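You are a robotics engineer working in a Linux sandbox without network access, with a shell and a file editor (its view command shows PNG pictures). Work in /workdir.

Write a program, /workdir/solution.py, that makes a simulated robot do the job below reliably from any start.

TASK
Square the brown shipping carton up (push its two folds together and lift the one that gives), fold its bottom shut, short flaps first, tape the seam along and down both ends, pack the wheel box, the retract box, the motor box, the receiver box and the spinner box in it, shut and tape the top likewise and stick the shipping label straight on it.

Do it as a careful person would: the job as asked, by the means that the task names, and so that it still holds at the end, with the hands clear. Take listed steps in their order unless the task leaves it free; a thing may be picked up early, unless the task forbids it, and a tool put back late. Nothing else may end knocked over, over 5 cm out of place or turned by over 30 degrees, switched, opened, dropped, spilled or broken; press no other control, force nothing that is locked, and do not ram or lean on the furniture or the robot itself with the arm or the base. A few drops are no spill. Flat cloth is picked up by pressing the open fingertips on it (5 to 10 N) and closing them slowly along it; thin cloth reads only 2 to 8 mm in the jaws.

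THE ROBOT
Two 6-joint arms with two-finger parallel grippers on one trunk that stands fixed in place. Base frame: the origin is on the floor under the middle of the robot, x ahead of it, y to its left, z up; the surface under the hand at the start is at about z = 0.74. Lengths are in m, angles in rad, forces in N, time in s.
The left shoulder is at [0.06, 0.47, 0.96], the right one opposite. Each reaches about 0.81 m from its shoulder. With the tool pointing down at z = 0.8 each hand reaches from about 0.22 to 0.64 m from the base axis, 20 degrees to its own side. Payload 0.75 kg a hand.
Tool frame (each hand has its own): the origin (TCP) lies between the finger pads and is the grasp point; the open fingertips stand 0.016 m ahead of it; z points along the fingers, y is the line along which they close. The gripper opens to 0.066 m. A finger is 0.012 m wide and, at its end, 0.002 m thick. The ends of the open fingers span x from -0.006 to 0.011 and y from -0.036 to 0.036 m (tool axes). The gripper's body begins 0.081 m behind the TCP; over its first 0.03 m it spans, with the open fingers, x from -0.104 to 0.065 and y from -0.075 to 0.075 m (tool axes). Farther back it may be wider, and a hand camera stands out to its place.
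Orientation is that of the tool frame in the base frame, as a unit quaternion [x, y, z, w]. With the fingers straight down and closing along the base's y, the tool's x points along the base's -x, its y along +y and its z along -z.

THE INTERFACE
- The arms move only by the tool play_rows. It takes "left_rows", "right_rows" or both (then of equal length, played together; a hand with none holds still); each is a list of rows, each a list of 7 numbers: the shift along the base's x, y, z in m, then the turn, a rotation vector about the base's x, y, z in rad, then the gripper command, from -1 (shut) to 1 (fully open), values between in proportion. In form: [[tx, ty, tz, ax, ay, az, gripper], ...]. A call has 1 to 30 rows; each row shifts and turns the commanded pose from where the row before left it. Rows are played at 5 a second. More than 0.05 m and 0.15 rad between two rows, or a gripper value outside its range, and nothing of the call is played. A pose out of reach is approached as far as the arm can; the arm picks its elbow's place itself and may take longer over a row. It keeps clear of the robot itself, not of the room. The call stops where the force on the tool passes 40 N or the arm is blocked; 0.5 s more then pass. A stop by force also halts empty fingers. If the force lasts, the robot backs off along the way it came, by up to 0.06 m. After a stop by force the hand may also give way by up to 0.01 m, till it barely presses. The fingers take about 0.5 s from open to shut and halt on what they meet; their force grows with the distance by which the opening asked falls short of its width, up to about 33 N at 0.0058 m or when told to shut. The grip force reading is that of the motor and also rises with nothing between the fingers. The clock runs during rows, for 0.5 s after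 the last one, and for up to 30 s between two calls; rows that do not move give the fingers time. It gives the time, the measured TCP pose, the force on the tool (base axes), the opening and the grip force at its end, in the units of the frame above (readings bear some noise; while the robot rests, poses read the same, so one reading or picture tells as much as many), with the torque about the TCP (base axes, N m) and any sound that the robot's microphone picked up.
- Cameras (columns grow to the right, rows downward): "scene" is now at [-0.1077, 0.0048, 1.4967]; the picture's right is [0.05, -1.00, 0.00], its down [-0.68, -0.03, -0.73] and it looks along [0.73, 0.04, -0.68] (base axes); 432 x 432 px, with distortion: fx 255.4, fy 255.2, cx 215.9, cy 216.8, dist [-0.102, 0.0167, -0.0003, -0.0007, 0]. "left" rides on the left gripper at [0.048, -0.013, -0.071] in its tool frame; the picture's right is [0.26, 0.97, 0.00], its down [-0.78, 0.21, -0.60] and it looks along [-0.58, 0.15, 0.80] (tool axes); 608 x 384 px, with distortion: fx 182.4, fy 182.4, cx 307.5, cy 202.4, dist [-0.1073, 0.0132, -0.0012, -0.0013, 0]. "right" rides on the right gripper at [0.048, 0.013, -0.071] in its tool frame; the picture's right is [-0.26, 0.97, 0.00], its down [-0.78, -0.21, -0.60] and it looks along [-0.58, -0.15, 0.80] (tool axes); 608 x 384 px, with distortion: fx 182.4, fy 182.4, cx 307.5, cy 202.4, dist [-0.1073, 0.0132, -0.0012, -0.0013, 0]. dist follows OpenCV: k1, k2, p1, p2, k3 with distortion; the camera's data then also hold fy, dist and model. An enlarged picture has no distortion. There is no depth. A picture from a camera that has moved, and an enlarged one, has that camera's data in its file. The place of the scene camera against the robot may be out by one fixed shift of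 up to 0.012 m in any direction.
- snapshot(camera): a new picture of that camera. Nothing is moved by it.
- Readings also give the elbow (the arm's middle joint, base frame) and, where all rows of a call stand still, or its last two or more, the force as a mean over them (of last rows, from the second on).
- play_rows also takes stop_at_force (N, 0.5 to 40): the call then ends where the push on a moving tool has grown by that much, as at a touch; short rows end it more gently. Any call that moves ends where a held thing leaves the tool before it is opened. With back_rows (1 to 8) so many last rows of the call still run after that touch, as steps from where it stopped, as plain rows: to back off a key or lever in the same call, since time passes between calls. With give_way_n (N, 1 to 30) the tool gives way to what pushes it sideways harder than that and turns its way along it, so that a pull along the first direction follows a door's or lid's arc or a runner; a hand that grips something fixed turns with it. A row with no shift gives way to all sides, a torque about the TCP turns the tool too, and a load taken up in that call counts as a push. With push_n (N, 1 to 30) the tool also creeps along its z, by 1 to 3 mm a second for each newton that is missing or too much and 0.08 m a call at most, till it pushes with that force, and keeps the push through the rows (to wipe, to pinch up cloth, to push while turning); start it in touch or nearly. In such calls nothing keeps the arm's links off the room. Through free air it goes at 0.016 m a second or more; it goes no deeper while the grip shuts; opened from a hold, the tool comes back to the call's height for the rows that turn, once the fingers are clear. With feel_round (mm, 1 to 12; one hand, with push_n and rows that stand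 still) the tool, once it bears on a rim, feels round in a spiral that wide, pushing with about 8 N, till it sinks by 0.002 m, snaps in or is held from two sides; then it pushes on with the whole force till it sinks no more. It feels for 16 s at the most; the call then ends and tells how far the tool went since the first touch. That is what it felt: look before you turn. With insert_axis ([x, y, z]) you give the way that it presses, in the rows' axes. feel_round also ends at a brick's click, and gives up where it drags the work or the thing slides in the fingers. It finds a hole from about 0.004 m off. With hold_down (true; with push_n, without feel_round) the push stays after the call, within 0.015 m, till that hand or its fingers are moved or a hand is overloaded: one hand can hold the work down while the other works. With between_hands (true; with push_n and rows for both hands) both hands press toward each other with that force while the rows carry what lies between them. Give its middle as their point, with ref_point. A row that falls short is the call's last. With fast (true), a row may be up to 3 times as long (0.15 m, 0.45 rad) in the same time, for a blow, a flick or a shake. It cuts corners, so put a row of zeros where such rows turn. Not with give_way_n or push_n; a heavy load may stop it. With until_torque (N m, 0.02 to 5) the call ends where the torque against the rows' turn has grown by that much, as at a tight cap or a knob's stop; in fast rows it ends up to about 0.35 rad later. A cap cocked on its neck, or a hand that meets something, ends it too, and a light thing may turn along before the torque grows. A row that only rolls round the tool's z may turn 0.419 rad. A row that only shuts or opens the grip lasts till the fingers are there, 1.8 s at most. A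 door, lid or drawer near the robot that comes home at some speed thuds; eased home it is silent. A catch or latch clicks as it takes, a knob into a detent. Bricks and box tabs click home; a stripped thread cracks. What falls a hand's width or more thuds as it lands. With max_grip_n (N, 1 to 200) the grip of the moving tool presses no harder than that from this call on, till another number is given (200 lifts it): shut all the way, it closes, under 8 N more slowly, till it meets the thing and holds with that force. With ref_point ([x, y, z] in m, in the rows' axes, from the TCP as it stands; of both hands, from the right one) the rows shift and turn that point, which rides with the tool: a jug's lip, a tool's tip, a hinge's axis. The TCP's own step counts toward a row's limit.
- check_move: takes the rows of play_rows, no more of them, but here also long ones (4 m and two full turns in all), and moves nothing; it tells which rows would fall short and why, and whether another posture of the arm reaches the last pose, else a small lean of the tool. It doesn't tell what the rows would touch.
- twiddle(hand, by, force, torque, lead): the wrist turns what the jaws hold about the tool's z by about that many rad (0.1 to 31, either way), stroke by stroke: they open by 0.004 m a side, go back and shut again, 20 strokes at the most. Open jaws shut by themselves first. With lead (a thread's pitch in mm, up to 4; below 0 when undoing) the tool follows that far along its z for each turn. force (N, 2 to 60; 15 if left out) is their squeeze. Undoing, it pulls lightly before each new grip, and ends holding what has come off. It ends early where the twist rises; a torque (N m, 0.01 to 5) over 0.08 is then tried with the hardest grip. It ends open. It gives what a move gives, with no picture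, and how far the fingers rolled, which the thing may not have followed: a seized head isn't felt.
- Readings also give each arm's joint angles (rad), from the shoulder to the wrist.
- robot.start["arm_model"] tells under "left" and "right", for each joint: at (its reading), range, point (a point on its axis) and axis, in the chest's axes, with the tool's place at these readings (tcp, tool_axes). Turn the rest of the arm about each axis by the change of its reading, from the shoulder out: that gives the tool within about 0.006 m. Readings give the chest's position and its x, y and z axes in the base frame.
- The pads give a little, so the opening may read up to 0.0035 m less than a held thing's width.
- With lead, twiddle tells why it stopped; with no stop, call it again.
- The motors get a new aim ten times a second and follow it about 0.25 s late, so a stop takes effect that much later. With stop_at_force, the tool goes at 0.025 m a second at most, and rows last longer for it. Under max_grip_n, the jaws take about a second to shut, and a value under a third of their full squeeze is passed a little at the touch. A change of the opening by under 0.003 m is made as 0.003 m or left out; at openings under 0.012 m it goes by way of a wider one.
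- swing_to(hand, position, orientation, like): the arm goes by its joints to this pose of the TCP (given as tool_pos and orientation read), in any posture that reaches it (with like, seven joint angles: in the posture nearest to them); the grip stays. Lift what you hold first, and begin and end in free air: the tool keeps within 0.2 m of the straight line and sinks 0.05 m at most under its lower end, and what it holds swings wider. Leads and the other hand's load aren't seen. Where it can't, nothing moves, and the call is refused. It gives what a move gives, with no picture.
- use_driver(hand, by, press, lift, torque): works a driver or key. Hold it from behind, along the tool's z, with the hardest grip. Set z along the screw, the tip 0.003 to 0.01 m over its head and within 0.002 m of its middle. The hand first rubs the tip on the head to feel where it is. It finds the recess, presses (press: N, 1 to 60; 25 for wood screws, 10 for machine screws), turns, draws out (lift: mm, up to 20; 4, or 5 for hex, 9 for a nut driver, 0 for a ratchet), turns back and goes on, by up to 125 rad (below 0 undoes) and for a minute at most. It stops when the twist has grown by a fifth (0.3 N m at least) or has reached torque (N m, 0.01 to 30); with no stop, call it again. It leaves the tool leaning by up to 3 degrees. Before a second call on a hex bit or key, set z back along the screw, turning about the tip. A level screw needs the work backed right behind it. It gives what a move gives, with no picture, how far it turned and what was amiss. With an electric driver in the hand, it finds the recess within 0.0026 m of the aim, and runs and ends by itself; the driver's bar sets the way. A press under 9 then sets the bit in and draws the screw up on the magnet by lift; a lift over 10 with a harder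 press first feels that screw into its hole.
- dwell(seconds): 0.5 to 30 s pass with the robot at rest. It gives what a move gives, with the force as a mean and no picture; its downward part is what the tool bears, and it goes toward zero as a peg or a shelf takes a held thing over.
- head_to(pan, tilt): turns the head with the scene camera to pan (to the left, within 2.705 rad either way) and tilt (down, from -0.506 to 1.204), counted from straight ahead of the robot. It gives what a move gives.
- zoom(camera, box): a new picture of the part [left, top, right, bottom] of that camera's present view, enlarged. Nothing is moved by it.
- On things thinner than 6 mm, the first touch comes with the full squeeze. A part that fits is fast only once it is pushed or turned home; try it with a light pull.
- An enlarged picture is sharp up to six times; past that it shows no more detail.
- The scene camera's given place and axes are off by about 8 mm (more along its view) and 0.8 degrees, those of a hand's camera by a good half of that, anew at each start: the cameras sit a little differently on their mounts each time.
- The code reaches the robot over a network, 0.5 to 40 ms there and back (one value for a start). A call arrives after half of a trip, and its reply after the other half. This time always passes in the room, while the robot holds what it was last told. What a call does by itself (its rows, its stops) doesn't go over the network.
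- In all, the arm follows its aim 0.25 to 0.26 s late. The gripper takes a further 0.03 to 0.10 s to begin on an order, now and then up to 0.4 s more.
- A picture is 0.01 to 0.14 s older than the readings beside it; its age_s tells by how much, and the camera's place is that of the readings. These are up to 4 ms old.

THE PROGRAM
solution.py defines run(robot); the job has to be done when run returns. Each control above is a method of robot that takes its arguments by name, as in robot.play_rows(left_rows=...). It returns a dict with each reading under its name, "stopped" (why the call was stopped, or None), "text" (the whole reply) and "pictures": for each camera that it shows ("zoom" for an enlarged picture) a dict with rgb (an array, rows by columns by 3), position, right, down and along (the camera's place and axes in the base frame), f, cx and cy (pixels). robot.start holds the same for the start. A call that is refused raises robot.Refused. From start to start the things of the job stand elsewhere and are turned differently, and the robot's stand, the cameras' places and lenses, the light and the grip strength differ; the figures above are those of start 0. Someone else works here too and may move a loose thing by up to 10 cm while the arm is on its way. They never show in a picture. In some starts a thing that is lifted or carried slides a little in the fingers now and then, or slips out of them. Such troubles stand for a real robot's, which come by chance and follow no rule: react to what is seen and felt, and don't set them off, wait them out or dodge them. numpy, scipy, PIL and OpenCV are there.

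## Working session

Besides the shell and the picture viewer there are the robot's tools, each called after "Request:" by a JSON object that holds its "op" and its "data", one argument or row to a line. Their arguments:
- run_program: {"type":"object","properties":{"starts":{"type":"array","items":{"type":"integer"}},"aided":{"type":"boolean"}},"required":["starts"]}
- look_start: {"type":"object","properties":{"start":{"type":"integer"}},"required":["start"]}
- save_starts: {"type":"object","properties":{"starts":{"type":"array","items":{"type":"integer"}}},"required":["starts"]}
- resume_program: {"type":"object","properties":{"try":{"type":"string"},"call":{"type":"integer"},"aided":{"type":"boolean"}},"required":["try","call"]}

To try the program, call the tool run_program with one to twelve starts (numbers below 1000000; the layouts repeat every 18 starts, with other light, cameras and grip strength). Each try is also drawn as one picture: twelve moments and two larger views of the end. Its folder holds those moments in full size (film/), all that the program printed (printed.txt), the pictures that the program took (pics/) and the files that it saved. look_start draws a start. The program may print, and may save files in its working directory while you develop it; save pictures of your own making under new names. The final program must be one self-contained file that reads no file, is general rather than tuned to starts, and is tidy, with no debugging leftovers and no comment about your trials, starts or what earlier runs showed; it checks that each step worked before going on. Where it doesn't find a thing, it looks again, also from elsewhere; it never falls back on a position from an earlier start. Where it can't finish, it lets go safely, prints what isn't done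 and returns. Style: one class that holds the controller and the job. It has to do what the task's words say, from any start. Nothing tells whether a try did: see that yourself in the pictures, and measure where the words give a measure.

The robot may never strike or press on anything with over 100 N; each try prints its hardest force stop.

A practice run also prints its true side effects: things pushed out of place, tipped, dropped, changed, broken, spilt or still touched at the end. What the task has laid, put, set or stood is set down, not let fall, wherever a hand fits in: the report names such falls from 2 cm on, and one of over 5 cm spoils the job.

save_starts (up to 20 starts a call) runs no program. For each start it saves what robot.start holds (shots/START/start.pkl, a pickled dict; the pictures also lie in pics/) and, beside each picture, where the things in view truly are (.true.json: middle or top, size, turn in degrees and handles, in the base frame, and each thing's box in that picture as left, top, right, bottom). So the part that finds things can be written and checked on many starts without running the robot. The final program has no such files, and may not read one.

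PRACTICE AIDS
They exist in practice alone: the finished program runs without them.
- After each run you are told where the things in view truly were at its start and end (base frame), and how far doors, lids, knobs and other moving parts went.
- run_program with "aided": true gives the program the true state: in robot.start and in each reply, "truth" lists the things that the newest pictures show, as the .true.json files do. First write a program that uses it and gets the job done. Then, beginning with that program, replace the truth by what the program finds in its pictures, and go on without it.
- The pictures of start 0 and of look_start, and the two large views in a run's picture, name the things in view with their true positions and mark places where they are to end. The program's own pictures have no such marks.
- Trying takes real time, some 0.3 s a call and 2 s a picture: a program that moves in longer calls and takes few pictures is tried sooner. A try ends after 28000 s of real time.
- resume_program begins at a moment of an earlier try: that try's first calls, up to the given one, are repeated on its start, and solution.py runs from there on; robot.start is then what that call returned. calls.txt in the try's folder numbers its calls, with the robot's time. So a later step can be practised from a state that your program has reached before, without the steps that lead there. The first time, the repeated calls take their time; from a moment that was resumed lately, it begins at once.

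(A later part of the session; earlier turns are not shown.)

```bash
cd /workdir; cat src/e_carton.py
```

```text
    # The carton

    def axes(self):
        """The carton's middle on the floor, the way of its seam and the way to the left of that."""
        return vec(*self.place[:2], 0), heading(self.place[2]), heading(self.place[2] + 90)

    def near(self, x, y, seam, within):
        return np.linalg.norm((self.place[:3] - vec(x, y, seam)) * vec(1, 1, 0.002)) < within

    def insist(self, action, done, failure):
        for _ in range(3):
            if done():
                return
            action()
        if not done():
            raise RuntimeError(failure)

    def hover(self, poses):
        """Bring the hands to the poses that the function gives, anew if the carton has been moved meanwhile."""
        for _ in range(4):
            self.travel(**poses())
            if self.survey(['scene']) < 0.012:
                return
        raise RuntimeError('the carton does not stay in its place')

    def slide_flat(self, goal):
        """Press two fingertips on the flat carton and slide it, the tips trailing."""
        def spots(place):
            return {h: vec(*place[:2], TABLE + 0.01) + heading(place[2]) * 0.13 * SIDE[h] for h in HANDS}

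        def ways():
            return {h: unit(spots(goal)[h] - spots(self.place)[h]) for h in HANDS}

        def tips(place, rise):
            return {h: tip_at(p + Z * rise, leaning(ways()[h] * vec(15, 8, 0), x=-X)) for h, p in spots(place).items()}

        self.jaws.update(left=-1, right=-1)
        self.hover(lambda: tips(self.place, 0.055 + 2 * WIDE * sin(self.place[3])))
        self.glide(0.015, **tips(self.place, 0.008))
        self.settle(*HANDS)
        self.glide(0.01, {h: -Z * 5 for h in HANDS}, **tips(self.place, 0))
        self.glide(0.008, {h: ways()[h] * 5 - Z * 5 for h in HANDS}, **tips(goal, 0))
        self.rise(0.86, *HANDS)
        self.place[:3] = goal
        self.survey(['scene'], shear=10 if self.place[3] > 5 else 0)

    def pop_open(self, height):
        """Push the two folds together at their creases, lift the right one and lead it up till the walls stand square.

        The fingers first sweep the place beside the folds clear and feel for the table there.
        """
        def tips(shear, share=0.0, gap=0.0, rise=0.0):
            c, d, W = self.axes()
            fold = c + d * (LONG + WIDE - 0.11 * share) + W * (0.02 - 0.015 * share) + Z * rise
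            other = fold - d * 2 * (LONG + WIDE * cos(shear)) + Z * (height + 2 * WIDE * (sin(shear) - sin(2)))
            lean, upright = np.interp(shear, [60, 88], [20, 42]), not 0 <= gap <= 0.004
            level = table['left'] + np.interp(shear, [45, 58], [0.003, 0.005])
            return {'left': tip_at(fold + d * (0.003 + gap) + Z * level, leaning(d * (lean - 10 * upright), x=W), 0.003),
                    'right': tip_at(other - d * (0.003 + gap) + Z * table['right'], leaning(-d * (25 - 13 * upright), x=W), 0.003)}

        def squeeze(force, lift, *shears, share=0.0):
            d = self.axes()[1]
            push = {'left': -d * force, 'right': d * force + Z * lift}
            self.glide(0.011, push, **in_step([tips(shear, share) for shear in shears]))

        def gives():
            squeeze(3, 0, 2)
            squeeze(7, 0, 2)
            flat = self.span()
            for shear, force in ((9, 8), (15, 11), (24, 12), (31, 12), (31, 16), (31, 21)):
                if not 2 * (LONG + WIDE) - 0.009 < flat < self.span() + 0.06:
                    return False
                squeeze(force, 2, shear)
                if shear > 30 and flat - 0.06 < self.span() < flat - 0.007:
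                    return True
            return False

        table = dict.fromkeys(HANDS, TABLE)
        self.jaws.update(left=-1, right=-1)
        self.hover(lambda: tips(2, 0, -0.025, 0.07))
        self.glide(0.02, **tips(2, 0, -0.025, 0.017))
        self.glide(0.012, left=tips(2, 0, 0.014, 0.017)['left'], right=tips(2, 0, 0.03, 0.017)['right'])
        self.glide(0.012, **tips(2, 0, 0.014, 0.013))
        self.settle(*HANDS, tries=2)
        onto_table = {h: [tips(2, 0, 0.014, rise)[h]] * 2 for h, rise in zip(HANDS, (-0.006, -0.012))}
        self.glide(0.006, dict.fromkeys(HANDS, -Z * 5), **onto_table)
        table = {h: np.clip(placed(self.pose(h), Z * TIP)[2], TABLE - 0.002, TABLE + 0.0015) for h in HANDS}
        self.relax(*HANDS)
        self.glide(0.008, **in_step([tips(2, 0, 0.014, 0.003), tips(2, 0, 0.003)]))
        self.settle(*HANDS, within=0.0012, tries=3)
        if gives():
            for shear, force, share in ((45, 8, 0), (58, 6, 0), (58, 5, 1), (75, 5, 1), (90, 4.5, 1)):
                squeeze(force, 1, shear, share=share)
            squeeze(1.5, 0, 75, 60, 45, 33, share=1)
            self.place += np.r_[-self.axes()[1][:2] * 0.1, 0, 24]
            self.glide(0.02, **{h: shifted(self.target(h), self.axes()[1] * 0.02 * SIDE[h]) for h in HANDS})
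        else:
            squeeze(2, 0, 2)
            self.glide(0.02, **tips(2, 0, 0.01))
        self.rise(0.95, *HANDS)
        self.park(*HANDS)
        self.survey(shear=20)

    def stand_up(self):
        """Take the lying carton by the flap of its top wall, draw it nearer, tip it up over its far edge and set it down."""
        def grasp(depth, rise):
            c, d, W = self.axes()
            edge = c + W * (half - depth) - d * aside + Z * (TABLE + height + rise)
            return tip_at(edge, turn(d, 40) @ frame(heading(self.place[2] - 65), y=-Z))

        def tipped(angle, rise=0.0):
            x, y, seam = self.place[:3] + (STAND_PLACE - X * (half + height / 2) - self.place[:3]) * min(angle / 55, 1)
            d, W, pitch = heading(seam), heading(seam + 90), max(angle + 6, 40)
            foot = vec(x, y, TABLE - 0.004 + rise) - W * half - d * aside
            hinge = foot + turn(d, angle) @ (W * (2 * half - FLAP) + Z * height)
            return tip_at(hinge + turn(d, pitch) @ W * (FLAP - 0.022), turn(d, pitch) @ frame(heading(seam - 65), y=-Z))

        half, aside = TALL + BOARD + FLAP, 0.02 * cos(self.place[3])
        self.jaws['right'] = 1
        height = 1.5 * BOARD + 2 * WIDE * sin(self.place[3])
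        self.hover(lambda: {'right': grasp(-0.01, 0.1)})
        self.expected = [('on stilts', np.r_[STAND_PLACE, self.place[3]], self.upper, self.lower)]
        self.glide(0.02, right=grasp(0.004, 0.015))
        self.settle('right')
        self.glide(0.015, right=grasp(0.028, -0.004))
        self.jaws['right'] = -1
        self.glide(0.008, right=grasp(0.028, 0.028))
        self.glide(0.02, right=[tipped(angle) for angle in (15, 30, 45, 55, 65, 75)])
        self.glide(0.012, right=[tipped(83, 0.012), tipped(90, 0.022), tipped(90, 0.022)])
        self.glide(0.006, right=tipped(90))
        self.grip(right=0.3)
        self.glide(right=shifted(tipped(90), tipped(90)[1] @ Z * -0.05))
        self.park('right')
        self.tell_apart()

    def twist_square(self):
        """Take the short flaps and bend the walls' creases past square, so that they spring back to square.

        Each short flap is tilted in while its corner with the near long flap is open, lest it catch on that flap's end.
        """
        def grasps(place, radius, **tilts):
            c, d, u = vec(*place[:2], self.middle()[2] + TALL), heading(place[2]), heading(place[2] + place[3])
            axes = {h: turn(u, -tilts.get(h, 0) * SIDE[h]) for h in HANDS}
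            reach = d * LONG - u * 0.01 + np.cross(u, Z) * BOARD / 2
            return {h: tip_at(c + reach * SIDE[h] + axes[h] @ Z * radius, axes[h] @ frame(-Z, x=u)) for h in HANDS}

        self.jaws.update(left=0.3, right=0.3)
        self.hover(lambda: grasps(self.place, 0.113))
        self.settle(*HANDS, within=0.003)
        self.glide(0.015, **grasps(self.place, 0.053))
        self.grip(left=-1, right=-1)
        if min(map(self.gap, HANDS)) > 0.0012:
            stages = ((60, 0, 0), (72, 0, 9), (95, 0, 9), (115, 0, 9), (130, 9, 9), (150, 9, 9), (150, 9, 9), (120, 9, 9), (92, 9, 9))
            self.glide(0.02, **in_step([grasps(np.r_[STAND_PLACE, shear], 0.058, left=a, right=b) for shear, a, b in stages]))
            self.place, self.upper[1::2] = np.r_[STAND_PLACE, 90], 6
            self.grip(left=0.3, right=0.3)
            self.glide(**grasps(self.place, 0.11))
        self.grip(left=0.3, right=0.3)
        self.rise(1.05, *HANDS)
        self.park(*HANDS)
        self.survey(shear=15, flaps=3)

    def square_up(self):
        flat = vec(FLAT_X, np.clip(placed(self.find_gun(), ROLL)[1] - 0.32, 0.01, 0.06), 90)
        heights = itertools.cycle((0.0078, 0.0066, 0.009))
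        for _ in range(14):
            x, y, seam, shear = self.place
            if self.stance == 'on stilts':
                if shear > 82:
                    return
                self.twist_square()
            elif shear > 18 and 0.435 < x < 0.52 and -0.14 < y < 0.02 and abs(seam - 90) < 20:
                self.stand_up()
            elif shear < 18 and self.near(*flat, 0.015):
                self.pop_open(next(heights))
            else:
                self.slide_flat(flat)
        raise RuntimeError('the carton does not open and stand square')

    def on_flap(self, index, angle, radius, gap):
        """A point that is `gap` off the outer face of an upper flap at this angle."""
        c, d, W = self.axes()
        out, hinge = (-W, d, W, -d)[index], self.middle()[2] + TALL + BOARD * (index % 2 == 0)
        return (c + out * ((WIDE, LONG)[index % 2] - radius * sin(angle) + gap * cos(angle))
                + Z * (hinge + radius * cos(angle) + gap * sin(angle)))

    def start_short_flaps(self):
        """Fold the short flaps part way with the pad of one open finger each: the walls shear under a push that can slide."""
        def pads(angle, gap=0.004, radius=0.06):
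            c, d, W = self.axes()
            lean = np.interp(angle, [10, 65], [4, 28])
            return {h: tip_at(self.on_flap(2 - side, angle, radius, gap), leaning(d * side * lean, x=W), 0.003, 0.02 * side)
                    for h, side in SIDE.items()}

        self.jaws.update(left=0.2, right=0.2)
        self.hover(lambda: pads(0, 0.014, 0.11))
        self.settle(*HANDS, within=0.003)
        self.glide(0.02, **pads(0, 0.014))
        self.glide(0.01, **in_step([pads(angle) for angle in range(5, 76, 10)]))
        self.glide(**in_step([pads(55), pads(35, 0.012), pads(30, 0.04, 0.11)]))
        self.upper[1::2] = 35
        self.park(*HANDS)
        self.survey(shear=10, flaps=6)

    def short_flap_tips(self, angle, gap=0.004, radius=0.06):
        lean = np.interp(angle, [130, 150, 170], [20, 0, -15])
        radius = radius if angle <= 130 else 0.045
        outs = {h: self.axes()[1] * SIDE[h] for h in HANDS}
        return {h: tip_at(self.on_flap(2 - SIDE[h], angle, radius, gap), leaning(out * lean, x=-out), 0.008)
                for h, out in outs.items()}

    def fold_short_flaps(self):
        """Bend both short flaps far into the carton, so that they spring back no farther than to level."""
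        tips = self.short_flap_tips
        self.jaws.update(left=-1, right=-1)
        self.hover(lambda: tips(20, 0.045, 0.08))
        self.glide(0.02, **tips(25, 0.02))
        self.settle(*HANDS, within=0.003)
        self.glide(**in_step([tips(angle) for angle in range(30, 131, 10)]))
        self.glide(0.008, **in_step([tips(angle) for angle in (140, 150, 160, 170, 170)]))
        if max(np.linalg.norm(self.miss(h)[:3]) for h in HANDS) > 0.025:
            raise RuntimeError('the short flaps do not fold in')
        self.glide(0.02, **in_step([tips(150), tips(125)]))
        self.rise(self.middle()[2] + 0.17, *HANDS)
        self.upper[1::2] = 95
        self.park(*HANDS)
        self.survey(flaps=3)

    def carry(self, goal):
        """Move the open carton by its left long flap."""
        def grasp(place, rise):
            d, W, out = heading(place[2]), heading(place[2] + 90), -self.upper[2]
            spot = vec(*place[:2], top + rise) + W * (WIDE + BOARD / 2 + (FLAP - 0.015) * sin(out))
            return tip_at(spot, leaning(d * 12, x=d))

        top = self.middle()[2] + TALL + BOARD + FLAP
        self.jaws['left'] = 0.2
        self.hover(lambda: {'left': grasp(self.place, 0.03)})
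        self.settle('left', within=0.003)
        self.glide(left=grasp(self.place, -0.03))
        self.grip(left=-1)
        self.glide(left=[grasp(self.place[:3] + (goal - self.place[:3]) * t, 0.012) for t in (0, 0.33, 0.66, 1)])
        self.place[:3] = goal
        self.glide(0.012, left=grasp(self.place, -0.028))
        self.grip(left=0.2)
        self.rise(top + 0.05, 'left')
        self.park('left')
        self.survey(flaps=3)

    def long_flap_tips(self, angle, gap=0.004, radius=0.057):
        c, d, W = self.axes()
        return {'left': tip_at(self.on_flap(2, angle, radius, gap), leaning(W * 38, x=-d), 0.003),
                'right': tip_at(self.on_flap(0, angle, radius, gap), leaning(-W * 30 - d * 18, y=d), 0.003)}

    def flare_long_flaps(self):
        """Bend the long flaps outward to make room for the hand."""
        def tips(angle, gap=-0.005, radius=0.068):
            return self.long_flap_tips(angle, gap, radius)

        self.jaws.update(left=-1, right=-1)
        self.hover(lambda: tips(-25, -0.03, 0.13))
        self.glide(**tips(0, -0.022, 0.1))
        self.settle(*HANDS, within=0.003)
        self.glide(0.015, **in_step([tips(0, -0.018)] + [tips(-angle) for angle in range(0, 51, 10)]))
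        self.glide(**in_step([tips(-25, -0.02), tips(-25, -0.03, 0.13)]))
        self.upper[::2] = -15
        self.park(*HANDS)
        self.survey(flaps=8)

    def fold_long_flaps(self, *hands):
        def tips(angle, *where):
            return {h: self.long_flap_tips(angle, *where)[h] for h in hands}

        start = min(self.upper[::2].min(), 0)
        self.glide(**tips(start, 0.014))
        self.settle(*hands)
        self.creep(0.005, **in_step([tips(angle) for angle in np.linspace(start, 20, 4)]))
        self.creep(0.01, **in_step([tips(angle) for angle in range(30, 81, 10)]))
        self.relax(*hands)
        self.glide(0.01, dict.fromkeys(hands, -Z * 9), **in_step([tips(90), tips(95), tips(95)]))

    def leave_long_flaps(self):
        self.relax(*HANDS)
        way_out = [self.long_flap_tips(angle, 0.015) for angle in range(90, 29, -10)] + [self.long_flap_tips(20, 0.04, 0.12)]
        self.glide(**in_step(way_out))
        self.upper[:] = 48, 90, 48, 90
        self.park(*HANDS)
        self.survey(flaps=10)

    def crease_long_flaps(self):
        self.jaws.update(left=-1, right=-1)
        self.hover(lambda: self.long_flap_tips(0, 0.035, 0.115))
        self.fold_long_flaps(*HANDS)
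        self.leave_long_flaps()

    def fold_top(self):
        """The boxes leave the far short flap no room to be bent in, so it is held down till a long flap lies on it."""
        def far(angle, gap=0.004, radius=0.06):
            c, d, W = self.axes()
            return tip_at(self.on_flap(1, angle, radius, gap) + W * 0.035, leaning(d * 20 + W * 8, x=-W), 0.003)

        def tips(angle, *where):
            return {'left': far(min(angle, 93), *where), 'right': self.short_flap_tips(angle, *where)['right']}

        if self.upper[::2].max() > 30:
            return self.crease_long_flaps()
        self.jaws.update(left=-1, right=-1)
        self.hover(lambda: tips(0, 0.025, 0.11))
        self.glide(0.02, **tips(0, 0.02))
        self.settle(*HANDS, within=0.003)
        self.glide(**in_step([tips(angle) for angle in range(0, 101, 10)]))
        self.glide(0.01, {'left': -Z * 8}, left=[far(93)] * 2)
        self.glide(0.008, right=[tips(angle)['right'] for angle in (110, 120, 130, 140)])
        self.glide(0.008, {'right': -self.axes()[1] * 5}, right=[tips(angle)['right'] for angle in (150, 160, 170, 170)])
        if np.linalg.norm(self.miss('right')[:3]) > 0.05:
            raise RuntimeError('the near short flap does not fold in')
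        self.glide(0.02, right=[tips(angle)['right'] for angle in (150, 125)])
        for hand, angle in (('right', self.upper[0]), ('left', self.upper[2])):
            outside = self.long_flap_tips(angle, 0.03, 0.115)[hand]
            self.rise(self.top() + 0.14, hand)
            self.travel(**{hand: shifted(outside, Z * 0.04)})
            self.glide(**{hand: outside})
            self.fold_long_flaps(hand)
        self.leave_long_flaps()

    def seam_hold(self, rise, lean=36, askew=52):
        c, d, W = self.axes()
        way = heading(self.place[2] - 180 + askew)
        return tip_at(c + d * 0.033 + Z * (self.top() + rise), leaning(way * lean, x=way), 0.011)

    def top(self):
        return self.middle()[2] + TALL + 2 * BOARD

    def hold_long_flaps(self):
        """Push the creased long flaps shut, one finger of the right hand on each, leaning so far that the tips slide."""
        self.jaws['right'] = 1
        for _ in range(3):
            self.hover(lambda: {'right': self.seam_hold(0.08, 42, 10)})
            self.settle('right')
            self.glide(0.01, right=self.seam_hold(0.04, 42, 10))
            self.glide(0.01, {'right': -Z * 7}, right=self.seam_hold(0.02, 42, 10))
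            self.glide(0.01, {'right': -Z * 14}, right=[self.seam_hold(0, 42, 10)] * 2 + [self.seam_hold(0)] * 2)
            if self.miss('right')[2] < 0.008:
                self.upper[:] = 90
                self.survey(['scene'], flaps=3)
                return
            self.rise(self.top() + 0.08, 'right')
            self.park('right')
            self.survey(flaps=10)
        raise RuntimeError('the long flaps do not shut')

    def roll_over(self):
        """Hold the carton by two opposite corners, each between the pads of a hand, and roll it about that diagonal."""
        def tips(place, z, roll, lean, gap=0.0):
            axes = turn(Z, place[2] + DIAGONAL) @ turn(X, roll) @ turn(Z, 45 - DIAGONAL)
            out, across, up = axes.T
            corner = axes @ turn(Z, -45) @ vec(LONG + BOARD, WIDE + BOARD, 0) + out * (gap - 0.017)
            return {h: tip_at(vec(*place[:2], z) + corner * side,
                              frame(-out * side * cos(lean) - up * sin(lean), y=across * side), 0.003) for h, side in SIDE.items()}

        def squeeze(place, *stages, force=13, shift=0.03):
            push = {h: -heading(place[2] + DIAGONAL) * force * SIDE[h] for h in HANDS}
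            self.glide(shift, push, **in_step([tips(place, *stage) for stage in stages]))
            return self.span() > 0.24

        self.jaws.update(left=0.2, right=0.2)
        self.hover(lambda: {h: shifted(pose, Z * 0.11) for h, pose in tips(self.place, 0.86, 0, 45, 0.035).items()})
        self.glide(**tips(self.place, 0.86, 0, 45, 0.022))
        squeeze(self.place, (0.86, 0, 45), force=2, shift=0.01)
        squeeze(self.place, (0.86, 0, 45), (0.86, 0, 45))
        self.grip(4, most=8, left=-1, right=-1)
        self.expected = [(self.stance, np.r_[TURN_PLACE, self.place[3]], self.upper, self.lower),
                         ('upright', np.r_[TURN_PLACE + Z * 2 * DIAGONAL, 180 - self.place[3]], self.lower, self.upper)]
        squeeze(self.place, (0.9, 0, 45), shift=0.015)
        for z, *turned in ([(0.97, 0, lean) for lean in (45, 30, 15)] + [(0.97, -roll, 0) for roll in range(0, 181, 30)]
                           + [(z, -180, lean) for z, lean in ((0.93, -12), (0.89, -25), (0.86, -38), (0.835, -38), (0.808, -38))]):
            if not squeeze(TURN_PLACE, (z, *turned), shift=0.03 if z > 0.81 else 0.006):
                break
        self.jaws.update(left=1, right=1)
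        self.relax(*HANDS)
        way_out = (z + 0.007, 0), (z + 0.007, 0), (z + 0.03, 0.04), (1.0, 0.04)
        self.glide(**in_step([tips(TURN_PLACE, level, *turned, gap) for level, gap in way_out]))
        self.grip(1, left=1, right=1)
        self.park(*HANDS)
        self.tell_apart()

    def turn_over(self):
        self.insist(self.roll_over, lambda: self.stance == 'upright', 'the carton is not turned over')
```

```bash
cd /workdir; cat src/f_tape.py src/h_label.py src/y_job.py src/z_run.py
```

```text
    # Tape

    def fit_gun(self, camera, x, y, yaws):
        """Pose of the tape gun that lies on the table with its roll near x, y; None if it is not seen there."""
        def pose_of(place):
            return compose(flat_pose(*place, TABLE + 0.029), (-ROLL, np.eye(3)))

        view = self.look(camera, vec(x, y, TABLE), 0.5)
        place, quality = self.locate(gun_layers(), [view], pose_of, [vec(x, y, yaw) for yaw in yaws], vec(0.02, 0.02, 20))
        return pose_of(place) if quality > 0.5 else None

    def find_gun(self):
        self.park('left')
        for camera in ('scene', 'left'):
            spots = self.patches(self.look(camera), 'gun', TABLE + 0.05, 0.035)[:4]
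            for x, y in sorted(spots, key=lambda spot: -spot[1]):
                if lay := self.fit_gun(camera, x, y, range(0, 360, 45)):
                    return lay
        raise RuntimeError('the tape gun is not found')

    def grip_gun(self, upright=False):
        """Grip the gun where it lies, and give its pose."""
        def hand(rise):
            return shifted(gun_grasp(lay, 12 if upright or cramped(lay) else GUN_LEAN), Z * rise)

        for _ in range(4):
            lay = self.find_gun()
            self.jaws['left'] = 0.7
            self.travel(left=hand(0.1))
            last, lay = lay, self.fit_gun('left', *placed(lay, ROLL)[:2], [bearing(lay[1] @ X)])
            if not lay or not alike(lay, last):
                continue
            for shift, rise in ((0.03, 0.045), (0.015, 0)):
                self.glide(shift, left=hand(rise))
                self.settle('left')
            self.grip(5, left=-1)
            self.relax('left')
            if self.holds_gun():
                return lay
            self.release_gun()
        raise RuntimeError('the tape gun cannot be gripped')

    def holds_gun(self):
        return 0.014 < self.gap('left') < 0.03

    def release_gun(self):
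        self.grip(left=0.7)
        self.relax('left')
        self.glide(left=[shifted(self.target('left'), Z * rise) for rise in (0.03, 0.15)])

    def slide_gun(self, lay, goal):
        self.glide(0.012, {'left': Z * 2}, left=[compose(compose(goal, invert(lay)), self.target('left'))] * 2)
        self.release_gun()

    def take_gun(self):
        """Lift the gun; one that lies too near the trunk for the leaning hand is slid forward first."""
        lay = self.grip_gun()
        self.gun_home = self.gun_home or lay
        if cramped(lay):
            self.slide_gun(lay, shifted(lay, X * (0.39 - placed(lay, GUN_PINCH)[0])))
            lay = self.grip_gun()
        self.gun_place, self.gun = lay, compose(invert(gun_grasp(lay)), lay)
        self.glide(left=self.gun_path())

    def gun_path(self):
        """From the table till the gun hangs: the handle rises first, so that its weight does not twist it."""
        p, R = self.gun_place
        return [gun_grasp((p + vec((x - p[0]) * share, 0, rise), R @ turn(Y, angle)))
                for angle, x, share, rise in ((20, 0.57, 0.4, 0.012), (40, 0.535, 0.8, 0.025), (60, 0.465, 1, 0.045), (70, 0.375, 1, 0.12))]

    def return_gun(self):
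        """Lay the gun down and see that it lies as it did before."""
        self.relax('left')
        if self.gun and self.holds_gun():
            self.travel(left=self.gun_path()[-1])
            self.glide(left=self.gun_path()[::-1] + [shifted(gun_grasp(self.gun_place), Z * 0.012)])
            self.gun = None
            self.glide(0.01, left=gun_grasp(self.gun_place))
            self.settle('left', within=0.003, tries=2)
            self.release_gun()
        self.gun = None
        self.insist(lambda: self.slide_gun(self.grip_gun(upright=True), self.gun_home),
                    lambda: alike(self.find_gun(), self.gun_home), 'the tape gun is not back in its place')
        self.gun_home = None

    def feel_gun(self):
        """Show the gun to the scene camera to see how it sits in the fingers."""
        def pose_of(x):
            return compose(self.gun, (pad + x[:3] - spin(x[3:]) @ pad, spin(x[3:])))

        self.travel(left=self.roller(0.08, 0.93 - self.top(), 48, 0.2))
        self.settle('left', within=0.004)
        hand, pad = self.pose('left'), invert(self.gun)[0]
        view = self.look('scene', placed(compose(hand, self.gun), ROLL), 0.45)
        x, quality = self.locate(gun_layers(), [view], lambda x: compose(hand, pose_of(x)),
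                                 [vec(slid, 0, 0, 0, twist, 0) for slid in (0, 0.02) for twist in (-0.15, 0, 0.15)],
                                 vec(0.008, 0.0005, 0.005, 0.005, 0.12, 0.005))
        if quality < 0.4 or not self.holds_gun():
            raise RuntimeError('the tape gun is not in the hand')
        self.gun = pose_of(x)

    def roller(self, along, rise, slope, aside=0.0):
        """The left hand's pose for the roller along the seam and over the top, the handle at a slope to the seam."""
        c, d, W = self.axes()
        spot = c + d * along + W * aside + Z * (self.top() + rise)
        slopes, most = (slope - np.arange(12), 0.588) if slope > 75 else (slope + np.arange(6), 0.598)
        poses = [compose((spot, frame(W, x=-d * cos(a) - Z * sin(a))), invert(self.gun)) for a in slopes]
        return next((pose for pose in poses if stretch('left', pose) < most), poses[-1])

    def side_hold(self, rise):
        c, d, W = self.axes()
        way = heading(self.place[2] - 115)
        return tip_at(c - d * 0.02 - W * 0.065 + Z * (self.top() + rise), leaning(way * 35, x=-way), 0.003)

    def roller_place(self):
        """How far the roller is along the seam and over the top, in mm."""
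        c, d, W = self.axes()
        at = placed(self.pose('left'), self.gun[0]) - c
        return vec(at @ d, at[2] - self.top()) * 1000

    def roll(self, *marks, bearing_on=None):
        """Lead the roller through marks of place along and up (mm), slope, and push along and up.

        Where it bears on a wall (0) or on the top (1), that part of its place is taken as felt, so that the push is true.
        """
        d = self.axes()[1]
        for *place, slope, onward, upward in marks:
            if bearing_on is not None:
                place[bearing_on] += np.clip(self.roller_place() - place, -20, 20)[bearing_on]
            self.glide(0.01, {'left': d * onward + Z * upward}, left=self.roller(*vec(*place) / 1000, slope))
        return self.roller_place()

    def tape_near_end(self):
        """Roll up the near wall and set the roller down just beyond the edge, for the tape bridges only a short gap."""
        self.glide(left=[self.roller(*mark) for mark in ((-0.1, 0.02, 85, 0.19), (-0.17, 0, 95, 0.12), (-0.16, -0.025, 104), (-0.15, -0.04, 111))])
        self.settle('left', tries=2)
        self.heard = ''
        self.roll((-136, -40, 112, 3, 0))
        wall = self.roll((-136, -40, 112, 4, 0), bearing_on=0)[0]
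        self.roll((wall, -20, 110, 4, 1), (wall, -5, 108, 4, 1))
        for rise in (28, 40):
            self.roll((wall, rise - 18, 106, 3.5, 1), (wall, rise - 7, 104, 3, 1), (-103, rise, 102, 0.5, 1), (-103, 25, 102, 0, 0))
            self.settle('left', within=0.003, tries=2)
            along, over = self.roll((-103, 10, 102, 0, -5))
            self.relax('left')
            if along > -121 and over > -8:
                return
        raise RuntimeError('the roller does not get over the near edge')

    def tape_along(self):
        """The roller holds the flaps from here on, so the right hand makes way and holds the carton at its side."""
        self.relax('right')
        self.glide(right=self.seam_hold(0.03))
        self.jaws['right'] = -1
        self.glide(right=[self.side_hold(0.03), self.side_hold(0.008)])
        self.settle('right')
        self.glide(0.01, {'right': -Z * 10}, right=self.side_hold(0))
        self.roll((-85, 10, 100, 1, -7), (-45, 10, 90, 1, -7), (30, 10, 75, 1, -7), (95, 10, 50, 1, -7), bearing_on=1)

    def tape_far_end(self):
        """Roll down the far wall and tilt the gun till its blade cuts."""
        self.roll((125, 12, 40, 0, -6))
        for out in (140, 148, 155):
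            if self.roll((out, 2, 32, 0, -2), (out, -14, 24, 0, 0))[1] < 0:
                break
        self.roll((136, -16, 20, -3, 0))
        if self.roll((136, -20, 20, -3, 0), (136, -30, 18, -3, 0), bearing_on=0)[1] > -12:
            raise RuntimeError('the roller does not get down the far wall')
        self.strips.append('snap' not in self.heard)
        self.heard = ''
        for rise in (-38, -46):
            if 'snap' not in self.heard:
                self.roll((136, rise, 18, -3, 0), bearing_on=0)
        wall, rise = self.roller_place()
        for slope in range(30, 80, 6):
            if 'snap' not in self.heard:
                self.roll((wall + 3, rise, slope, -1, 0))
        self.roll((170, -45, 45, 0, 0))
        self.glide(left=[self.roller(0.17, 0.03, 65), self.roller(0.12, 0.03, 75, 0.17)])

    def tape_seam(self):
        """Tape the held flaps: up the near wall, along the seam and down the far wall."""
        self.hold_long_flaps()
        self.take_gun()
        self.feel_gun()
        self.tape_near_end()
        self.tape_along()
        self.tape_far_end()
        self.rise(self.top() + 0.06, 'right')
        self.park('right')
        self.return_gun()
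        self.survey(flaps=15)

    def tape_shows(self, view, marks):
        """Whether the tape, which is redder than the board, is seen at these places along the seam and over the top."""
        def redness(*asides):
            pixels = project(view, line + W * vec(*asides)[:, None, None])
            return np.median(sample(view['rgb'][..., 0], pixels) / (sample(view['rgb'][..., 1], pixels) + 0.001), axis=0)

        c, d, W = self.axes()
        line = np.array([c + d * along + Z * (self.top() + rise) for along, rise in marks])
        return redness(-0.008, 0, 0.008) > 1.04 * redness(-0.06, -0.05, 0.05, 0.06)

    def taped(self):
        """Whether the long flaps lie shut under a whole strip, or two, that covers the seam and goes down both walls."""
        if self.upper[::2].min() < 80 or not (any(self.strips) or len(self.strips) > 1):
            return False
        c, d, W = self.axes()
        near, far = ([(side * (LONG + BOARD), -down) for down in (0.012, 0.02, 0.028)] for side in (-1, 1))
        seam = [(along, 0) for along in np.linspace(-0.112, 0.104, 25)]
        self.travel(left=(c + d * 0.22 + W * 0.02 + Z * (self.top() + 0.03), leaning(W * 15, x=d)))
        behind = self.look('left', c + d * LONG + Z * (self.top() - 0.03), 0.2)
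        self.park('left')
        return self.tape_shows(behind, far).all() and self.tape_shows(self.look('scene', self.middle(), 0.4), seam + near).all()

    def seal(self):
        self.insist(self.tape_seam, self.taped, 'the seam is not taped')
        self.strips = []

    # The label

    def fit_label(self, views, guesses, spread):
        return self.locate([(CUBE[None] * LABEL, ['label'])], views, lambda x: flat_pose(*x), guesses, spread, dark=-1)

    def find_label(self):
        """The label's pose on its feeder, x away from the robot."""
        for camera in ('scene', 'left'):
            found = [(None, 0)]
            for x, y in self.patches(self.look(camera), 'label', LABEL_LEVEL, 0.045)[:6]:
                if np.linalg.norm(vec(x, y) - shoulder('left')[:2]) > 0.7:
                    continue
                view = self.look(camera, vec(x, y, LABEL_LEVEL), 0.22)
                guesses = [vec(x, y, yaw, LABEL_LEVEL) for yaw in (-30, 0, 30)]
                found.append(self.fit_label([view], guesses, vec(0.015, 0.015, 12, 0.0001)))
            place, quality = max(found, key=lambda pair: pair[1])
            if quality > 0.6:
                return flat_pose(*place[:2], wrap(place[2], 180), place[3])
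        raise RuntimeError('the label is not found')

    def take_label(self):
        """Pinch the end of the label that stands out from the feeder and draw it off."""
        def hand(back, rise=0.0):
            p, R = compose(lay, LABEL_GRASP)
            return tip_at(p + R @ Z * TIP - R @ Z * back + Z * rise, turn(R @ X, 12) @ R)

        lay = self.find_label()
        self.jaws['left'] = -0.2
        for _ in range(4):
            self.travel(left=hand(0.045, 0.12))
            last, lay = lay, self.find_label()
            if np.linalg.norm(lay[0] - last[0]) < 0.02:
                break
        self.glide(left=hand(0.045))
        self.settle('left')
        self.glide(0.01, left=hand(0))
        self.settle('left')
        self.grip(5, left=-1)
        self.glide(0.01, left=[shifted(hand(0), -lay[1] @ X * back + Z * rise) for back, rise in ((0.1, 0.005), (0.11, 0.04))])
        self.rise(1.0, 'left')

    def label_pose(self, grasp, arc, slope, rise=0.0, back=0.0):
        """The left hand's pose for the label, taut and `arc` degrees up from its far edge's place on the left flap."""
        c, d, W = self.axes()
        free = LABEL[0] - 0.015
        spot = c + d * (LABEL[0] / 2 - free * cos(arc) - back) + W * 0.043 + Z * (self.top() + free * sin(arc) + rise)
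        return compose((spot, turn(Z, self.place[2]) @ turn(Y, slope)), shifted(grasp, X * (free - LABEL[0] / 2)))

    def feel_label(self):
        """The hand's pose on the label, as the scene camera sees it."""
        def pose_of(x):
            pinch = placed(LABEL_GRASP, Z * TIP)
            return compose(invert(LABEL_GRASP), (pinch + vec(*x[:2], 0) - turn(Z, x[2]) @ pinch, turn(Z, x[2])))

        def draw(x):
            return [project(view, placed(compose(hand, pose_of(x)), label_solids(x[3])))]

        hand = self.pose('left')
        view = self.look('scene', placed(hand, Z * 0.05), 0.22)
        likes, guess, spread = [likeness(view, 'label')], vec(0, 0, 0, 16), vec(0.003, 0.003, 4, 3)
        x, quality = fit(draw, overlay(draw, guess, spread, likes)[0], guess, spread, [view], likes, (10, 6, 3))
        if quality < 0.3:
            raise RuntimeError('the label is not in the hand')
        return invert(pose_of(x))

    def stick_label(self):
        """Lay the label on the carton, far edge first, let go of it and press it down."""
        def tips(along, rise):
            c, d, W = self.axes()
            return tip_at(c + d * along + W * 0.043 + Z * (self.top() + rise), leaning(-d * 10, x=d), 0.003)

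        self.take_label()
        self.hover(lambda: {'left': self.label_pose(LABEL_GRASP, 33, 22, 0.03)})
        self.settle('left')
        grasp = self.feel_label()
        self.glide(0.006, left=self.label_pose(grasp, 33, 22, 0.015))
        self.settle('left', within=0.0015)
        self.glide(0.006, left=[self.label_pose(grasp, *stage) for stage in ((33, 22), (22, 32), (11, 42, 0, -0.002))])
        self.grip(left=-0.6)
        self.glide(0.005, left=[self.label_pose(grasp, 11, 42, -0.004, back) for back in (0.02, 0.045)])
        self.rise(self.top() + 0.1, 'left')
        self.park('left')
        self.survey()
        self.travel(left=tips(0.04, 0.05))
        for along in (0.042, 0, -0.042):
            self.glide(0.015, left=tips(along, 0.012))
            self.glide(0.008, {'left': -Z * 7}, left=[tips(along, 0)] * 3)
            self.glide(0.015, left=tips(along, 0.02))
        self.rise(self.top() + 0.1, 'left')
        self.park('left')
        self.survey()
        c, d, W = self.axes()
        guess = np.r_[(c + W * 0.043)[:2], self.place[2], self.top()]
        place, quality = self.fit_label([self.look('scene', self.middle(), 0.35)], [guess], vec(0.01, 0.01, 6, 0.0001))
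        if quality < 0.6 or abs(place[2] - self.place[2]) > 6:
            raise RuntimeError('the label does not lie flat and straight')

    # The job

    def bring_to_tape_place(self):
        self.insist(lambda: self.carry(TAPE_PLACE), lambda: self.near(*TAPE_PLACE, 0.015), 'the carton is not where it is taped')

    def let_go(self):
        """Put back what the hands hold and take them out of the way."""
        laden = {'left': self.gun, 'right': self.box_home}
        if free := [h for h in HANDS if not laden[h]]:
            self.grip(**{h: min(1, self.gap(h) / 0.033 - 0.4) for h in free})
        self.rise(1.06, *HANDS)
        if self.box_home:
            self.return_box()
        self.park('right')
        if self.gun:
            self.rise(1.15, 'left')
        if self.gun_home:
            self.return_gun()
        self.park('left')

    def recover(self):
        """Clear the hands away and find out how the carton stands."""
        self.let_go()
        folded = (0, 0), (0, 35), (0, 95), (48, 90), (90, 90), (-15, 0)
        self.tell_apart(*[vec(*angles, *angles) for angles in folded if self.stance != 'lying'])

    def attempt(self, step, *arguments):
        """Do a step, afresh if it goes wrong; tells whether it is done."""
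        for again in range(4):
            try:
                if again:
                    self.recover()
                step(*arguments)
                return True
            except (RuntimeError, self.robot.Refused) as trouble:
                print(f'Trouble: {trouble}.')
        return False

    def plan(self):
        return {'calibrating': [[self.calibrate]],
                'squaring the carton up': [[self.square_up]],
                'folding the bottom': [[self.start_short_flaps], [self.fold_short_flaps], [self.bring_to_tape_place], [self.crease_long_flaps]],
                'taping the bottom': [[self.seal]],
                'turning the carton over': [[self.turn_over], [self.bring_to_tape_place], [self.flare_long_flaps]],
                **{f'packing the {name} box': [[self.pack_box, name]] for name in BOXES},
                'folding the top': [[self.fold_top]],
                'taping the top': [[self.seal]],
                'sticking the label on': [[self.stick_label]]}

    def work(self):
        plan = self.plan()
        for i, steps in enumerate(plan.values()):
            if not all(self.attempt(*step) for step in steps):
                print(f'Not done: {", ".join(list(plan)[i:])}.')
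                try:
                    self.let_go()
                except (RuntimeError, self.robot.Refused) as trouble:
                    print(f'The hands are not clear: {trouble}.')
                return
        print('The carton is packed, taped and labelled.')


def run(robot):
    Packer(robot).work()
```

```bash
cd /workdir; cat dev/dv.py dev/g.py dev/full.py; cat dev/sum.sh dev/sh.sh dev/lg.py; cat dev/dry.py
```

```text
import os, pickle, traceback, time
from PIL import Image
np.set_printoptions(precision=3, suppress=True, linewidth=200)
DRY='dry' in os.getcwd()
def variant(): return int(os.getcwd().split('start')[-1].split('_')[0].split('/')[0])//18
def I(v,k=1): return ','.join(f'{x*k:.0f}' for x in v)
def _drawn(view,drawing):
    o=(np.clip(view['rgb'],0,1)*255).astype(np.uint8).copy()
    for s in drawing: cv2.polylines(o,[cv2.convexHull((np.clip(s,-1e4,1e4)*16).astype(np.int32))],True,(0,255,0),1,cv2.LINE_AA,4)
    return o
_fit=fit; _K=[0]; LASTQ=[1]
def fit(draw,x,guess,spread,views,likes,reaches):
    if DRY: return guess.copy(),1.0
    x,q=_fit(draw,x,guess,spread,views,likes,reaches); _K[0]+=1; LASTQ[0]=q
    ims=[_drawn(v,d) for v,d in list(zip(views,draw(x)))[:3]]
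    Image.fromarray(np.hstack([cv2.resize(m,(m.shape[1]*384//m.shape[0],384)) for m in ims])).save(f'fit{_K[0]:03d}.jpg',quality=90)
    return x,q
if DRY: overlay=lambda draw,guess,spread,likes:(guess.copy(),1)
class Dev(Packer):
    def __init__(s,robot,state=None,n=0):
        s.n=n; s.log=[]; s.v={}; s.last=robot.start; s.T={}; s.verbose=False; s.tracing=''
        Packer.__init__(s,robot)
        if state:
            if '_start' not in state: state=state.replace('/','_start%s/'%('5' if DRY else os.getcwd().split('start')[-1].split('_')[0]))
            d=pickle.load(open('/workdir/runs/'+state+'.state','rb')); now=s.now; s.__dict__.update(d); s.now=s.now if DRY else now
    def call(s,name,**k):
        r=Packer.call(s,name,**k); s.heard+='rip snap' if DRY else ''; s.n+=1; s.last=r
        if r.get('truth'): s.T.update({t['name'].replace('brown shipping carton ',''):dict(t,n=s.n) for t in r['truth']})
        if name=='play_rows': s.log.append((s.n,dict(s.aim),dict(s.goal),{k:v for k,v in r.items() if k not in('pictures','text','truth')}))
        ex=[l for l in r['text'].split('\n') if not l.startswith(('stops so far','clock','left_','right_','chest','head pan','left joints allow','right joints allow','picture','zoom','camera')) and 'times; it has' not in l and l.strip() not in ('','taken')]
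        if ex and name not in('zoom','snapshot'): print(f'  <{s.n} {name}>',' / '.join(ex).replace('out of reach, approached as far as the arm can','OOR')[:200])
        if s.tracing and name=='play_rows':
            s.show('',[h for h in HANDS if h+'_rows' in k])
            if s.tracing!='-': s.flaps(only=s.tracing,snap=True)
        return r
    def save(s,name):
        d={k:v for k,v in s.__dict__.items() if k not in('robot','log','last','tracing','verbose') and not callable(v)}; d['now']={k:v for k,v in s.now.items() if k!='pictures'}
        pickle.dump(d,open(name+'.state','wb')); print('SAVED',name,s.n,'t',round(s.now['clock']))
    def show(s,tag='',hands=HANDS):
        o=f'[{s.n}] {tag}'
        for h in hands:
            m=s.miss(h); o+=f' | {h[0]} p {I(s.pose(h)[0],1e3)} e {I(m[:3],1e3)} r {I(np.degrees(m[3:]))}'+(f' T {I(s.trim[h],1e3)}' if abs(s.trim[h]).max()>0.03 else '')+f' g {s.gap(h)*1e3:.0f}'
        print(o)
    def peek(s,P,size,name,cam='scene'):
        v=s.look(cam,P,size)
        if not DRY: Image.fromarray((np.clip(v['rgb'],0,1)*255).astype(np.uint8)).save(name+'.png'); pickle.dump(dict(v,hsv=None,truth=s.last.get('truth')),open(name+'.pkl','wb'))
        return v
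    def true_carton(s):
        ok=lambda k:k in s.T and s.T[k]['n']>=s.n-2
        for a,b in(('front wall','back wall'),('left wall','right wall')):
            if ok(a) and ok(b): return f" true {I((vec(*s.T[a]['centre'])+s.T[b]['centre'])/2,1e3)} yaw {s.T.get('inside',{}).get('yaw',0)+180:.0f}"
        return f" in {I(s.T['inside']['top'],1e3)} yaw {s.T['inside']['yaw']+180:.0f}" if ok('inside') else ''
    def flaps(s,tag='',snap=False,only='flap'):
        if snap: s.look('scene')
        o='   '+str(tag)+':'
        for k,t in sorted(s.T.items()):
            if 'now' in t and (only in k or k=='left wall') and (abs(t['now'])>2 or k=='front bottom flap') and t['n']>=s.n-3: o+=' '+''.join(w[0] if w!='back' else 'k' for w in k.split())+f"={t['now']:.0f}"
        print(o+s.true_carton())
    def survey(s,cameras=CAMERAS,**k):
        try: return Packer.survey(s,cameras,**k)
        finally: s.flaps(f'[{s.n}] f{_K[0]} see{len(cameras)} q{LASTQ[0]:.2f} {I(s.place*vec(1e3,1e3,1,1))} u {I(s.upper)}')
    def balance(s,v): return v if DRY else Packer.balance(s,v)
    def adjust(s,v):
        q=Packer.adjust(s,v); print('calib',round(q,2),I(s.place*vec(1e3,1e3,1,1)),'|',' | '.join(I(s.bias[h],1e3) for h in HANDS),'|',I(s.slip['scene'],1e3),s.true_carton()); return q
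    def roll(s,*marks,**k):
        for m in marks:
            r=Packer.roll(s,m,**k)
            if s.verbose: gunline(s,I(m),True)
        return r
    def thing(s,name,tag=''):
        t=s.T.get(name); print('   ',tag,name,{k:v for k,v in t.items() if k in('centre','top','yaw','tilt')} if t else None); return t
def run(robot):
    S=[]
    try: main(robot,S)
    except Exception: print(('DRY ' if DRY else '')+traceback.format_exc()[-(900 if DRY else 500):])
    if S and not DRY: pickle.dump(S[0].log,open('log2.pkl','wb'))
    print(' '*3000)
def truegun(s,snap=True):
    """Gun frame from the truth."""
    if snap: s.look('scene')
    t=s.T.get('red tape gun'); G=compose(s.pose('left'),s.gun)
    if DRY or not t or t['n']<s.n-1: return G
    def res(v):
        R=spin(v)@G[1]; hx=np.hypot(*R[:2,0])
        return np.r_[(R@vec(-0.094,-0.017,0)-vec(*t['handles'][0])+t['centre'])/0.0004,(np.degrees(np.arccos(R[2,2]))-t['tilt'])/0.3,wrap(bearing(R[:,0])-t['yaw'])/0.3*min(1,hx*2)]
    R=spin(least_squares(res,np.zeros(3)).x)@G[1]; return vec(*t['centre'])+R@vec(0.1415,-0.0505,0),R
def gunline(s,tag='',snap=False):
    G=truegun(s,snap); c,d,W=s.axes(); p=G[0]-c; h=-G[1][:,0]; e=G[0]-compose(s.pose('left'),s.gun)[0]
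    print(f"[{s.n}] {tag} | s {p@d*1e3:.0f} w {p@W*1e3:.0f} z {(p[2]-s.top())*1e3:.0f} phi {np.degrees(np.arctan2(h[2],h@d)):.0f} tau {-np.degrees(np.arcsin(G[1][2,2])):.1f} yaw {np.degrees(np.arcsin(G[1][:,2]@d)):.1f} err {I([e@d,e@W,e[2]],1e3)} g {s.gap('left')*1e3:.0f}")
if DRY:
    Dev.find_gun=Dev.fit_gun=lambda s,*c:(vec(0.595,0.28,0.769),np.eye(3)); _g=Dev.gap; Dev.gap=lambda s,h:0.022 if s.jaws[h]<-0.9 else _g(s,h)
def runno(): return 0 if DRY else int(os.getcwd().split('/')[-1][:3])
if DRY: FRICTION=FRICTION*0
def farpeek(s,name):
    c,d,W=s.axes(); s.travel(left=(c+d*0.22+W*0.02+Z*(s.top()+0.03),leaning(W*15,x=d))); s.peek(c+d*0.124+Z*(s.top()-0.03),0.2,name,'left'); s.park('left')
STEPS=['calibrate','slide_flat','pop_open','stand_up','twist_square','start_short_flaps','fold_short_flaps','carry','crease_long_flaps','hold_long_flaps','tape_seam','roll_over','flare_long_flaps','stow_box','fold_top','stick_label']
def wrapstep(name):
    f=getattr(Dev,name)
    def g(s,*a,**k):
        r=f(s,*a,**k); s.v['k']=s.v.get('k',0)+1
        if name=='stow_box': boxline(s,a[0],'stowed')
        if name=='stick_label': labline(s,'end')
        if name in('stick_label',): s.peek(s.middle(),0.4,f'{name}{s.v["k"]}')
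        s.save(f'{s.v["k"]:02d}{name.split("_")[0]}'); return r
    setattr(Dev,name,g)
for _n in STEPS: wrapstep(_n)
def job(s,first=0,last=99):
    steps=sum(s.plan().values(),[])
    for step in steps[first:last]:
        if DRY: step[0](*step[1:])
        elif not s.attempt(*step): print('GAVE UP'); s.let_go(); return
    print('ALL DONE')
_ts=Dev.tape_shows
def ts(s,view,marks):
    far=marks[0][0]>0; r=_ts(s,view,marks)
    if not DRY:
        Image.fromarray((np.clip(view['rgb'],0,1)*255).astype(np.uint8)).save(f'tape{s.n}.jpg')
        print('   tape', 'far' if far else 'near', ''.join('#' if b else '.' for b in _ts(s,view,[((1 if far else -1)*0.124,-k/1e3) for k in range(5,90,5)])), 'ok' if r.all() else ''.join('#' if b else '.' for b in r), s.strips)
    return r|DRY
Dev.tape_shows=ts
if DRY:
    Dev.span=lambda s:(0.41 if s.jaws['left']<0 and s.target('right')[0][2]<0.82 else 0.39); _i=Dev.insist
    Dev.insist=lambda s,a,d,f:(a(),d())
    _tw=Dev.pop_open
if DRY:
    def _ta(s): s.stance,s.place,s.upper,s.lower=s.expected[-1]
    Dev.tell_apart=_ta
    Dev.roller_place=lambda s:vec(-110,5)*(1 if s.v.setdefault('rp',0)>=0 else 1) if s.target('left')[0][0]<0.36 else vec(136,-45)
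#!/bin/bash
# short summary of each start of a run
for d in /workdir/runs/$1_start*; do echo "== $(basename $d): $(grep SAVED $d/printed.txt | awk '{printf "%s ",$2}' | sed 's/[0-9][0-9]//g') [$(grep SAVED $d/printed.txt | tail -1 | cut -d' ' -f2-)]"; grep -v '^ *$' $d/printed.txt | grep 'leant\|GAVE\|stopped\|thud\|Error\|ALL DONE\|OOR\|Stopped\|Trouble\|label s\|snap, rip\|Refused' | sed 's/; the commanded pose is now the measured one//; s/ play_rows>/>/' | cut -c1-150 | tail -${N:-5}; done
#!/bin/bash
for r in "$@"; do echo "== $r"; grep -v '^ *$' /workdir/runs/$r/printed.txt | grep -v "${SKIP:-see1}" | grep -v '^ *[~^]*$\|^  File\|^    [a-z]\|^Traceback' | cut -c1-${W:-170} | sed 's/ tau.*err/ err/; s/<[0-9]* play_rows> heard://' | awk '/^  +(rip|snap|thud|click)/{printf "%s =>",$0; next}{print}' | tr -s ' '; done
exec(open('/workdir/src/a_geometry.py').read())
import pickle,sys,glob
run,a,b=sys.argv[1],int(sys.argv[2]),int(sys.argv[3])
st=sorted(glob.glob(f'/workdir/runs/{sys.argv[4] if len(sys.argv)>4 else run}/*.state'))
if st: bias=pickle.load(open(st[0],'rb'))['bias']
else:
    l=[l for l in open(f'/workdir/runs/{run}/printed.txt') if l.startswith('calib')][-1].split('|')
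    bias={h:np.array(eval(l[i+1]))/1e3 for i,h in enumerate(HANDS)}
I=lambda v,k=1:','.join(f'{x*k:.0f}' for x in v)
for n,aim,goal,r in pickle.load(open(f'/workdir/runs/{run}/log2.pkl','rb')):
    if a<=n<=b:
        o=str(n)
        for h in HANDS:
            p,R=forward(h,np.delete(r[h+'_joint angles'],2)+bias[h]); g,G=forward(h,goal[h]); tip=p+R[:,2]*TIP
            o+=f" | {h[0]} {I(tip,1e3)} e {I(tip-g-G[:,2]*TIP,1e3)} r {I(np.degrees(rotvec_of(R@G.T)))} F {I(r[h+'_contact_force'])} g{r[h+'_finger_gap']*1e3:.0f}"
        print(o)
# kinematic dry run of solution.py: ideal tracking, static truth
import sys,runpy,pickle,numpy as np,os
sys.path.insert(0,'/workdir/dev'); import base
from scipy.spatial.transform import Rotation as Rot
from scipy.spatial import cKDTree
os.makedirs('/tmp/dry_start5',exist_ok=True); os.chdir('/tmp/dry_start5')
G=runpy.run_path('/workdir/solution.py'); ik,fk,margin=base.ik,base.fk,base.margin
class Mock:
    Refused=RuntimeError
    def __init__(m,path):
        st=pickle.load(open('/workdir/shots/5/start.pkl','rb')); m.pics=st['pictures']; m.r={k:v for k,v in st.items()}; d={}
        if path: d=pickle.load(open('/workdir/runs/'+path+'.state','rb')); m.r.update(d.get('r',d.get('now')))
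        globals()['d0']=d; m.start=dict(m.r); m.n=d.get('n',0); m.worst=(9,0)
        m.aim=d.get('aim') or {h:(np.array(m.r[h+'_tool_pos']),Rot.from_quat(m.r[h+'_orientation']).as_matrix()) for h in('left','right')}
    def rep(m,**k): m.n+=1; return dict(m.r,text='',stopped=None,**k)
    def put(m,h,p,R,near=None):
        m.aim[h]=p,R
        q=np.delete(m.r[h+'_joint angles'],2) if near is None else near; c=ik(h,p,R)
        if not c: P('DRY unreachable',m.n,h,p); return
        q2=min(c,key=lambda x:np.abs(x-q).sum())
        if margin(q2)<0.03 or (near is None and np.abs(q2-q).max()>0.7): P('DRY',m.n,h,'q',q.round(2),q2.round(2))
        m.r[h+'_joint angles']=list(np.insert(q2,2,0)); m.r[h+'_tool_pos']=list(p); m.r[h+'_orientation']=list(Rot.from_matrix(R).as_quat())
    def check(m):
        Q={h:base.armpts(h,np.delete(m.r[h+'_joint angles'],2)+(d0.get('bias') or {h:0})[h],m.r[h+'_finger_gap']) for h in('left','right')}
        d=cKDTree(Q['left']).query(Q['right'])[0].min()
        if d<0.025 and (m.worst[0]>d+0.005 or m.worst[1]<m.n-3): P('DRY near',m.n,round(d,3)); m.worst=(d,m.n)
    def play_rows(m,**k):
        for i in range(30):
            for h,r in [(h,k[h+'_rows'][i]) for h in('left','right') if len(k.get(h+'_rows',[]))>i]:
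                if np.linalg.norm(r[:3])>0.05 or np.linalg.norm(r[3:6])>0.15: P('DRY long row',m.n,h,np.round(r,3))
                m.put(h,m.aim[h][0]+r[:3],Rot.from_rotvec(r[3:6]).as_matrix()@m.aim[h][1])
                m.r[h+'_finger_gap']=max(0.004,(r[6]+1)*0.033)
                m.check()
        return m.rep()
    def swing_to(m,hand,position,orientation,like): m.put(hand,np.array(position),Rot.from_quat(orientation).as_matrix(),np.delete(like,2)); return m.rep()
    def snapshot(m,camera): return dict(m.rep(),pictures={camera:m.pics[camera]})
    def zoom(m,camera,box): return dict(m.rep(),pictures={'zoom':m.pics[camera]})
    def __getattr__(m,n): return lambda **k:m.rep()
import builtins; P=builtins.print
builtins.print=lambda *a,**k: P(*a,**k) if a and str(a[0]).startswith('DRY') else None
m=Mock(sys.argv[1] if len(sys.argv)>1 else None); G['main'].__globals__['learn_off']=True
G['Packer'].learn_load=lambda s,h:None
G['run'](m); P('dry ok',m.n)
```

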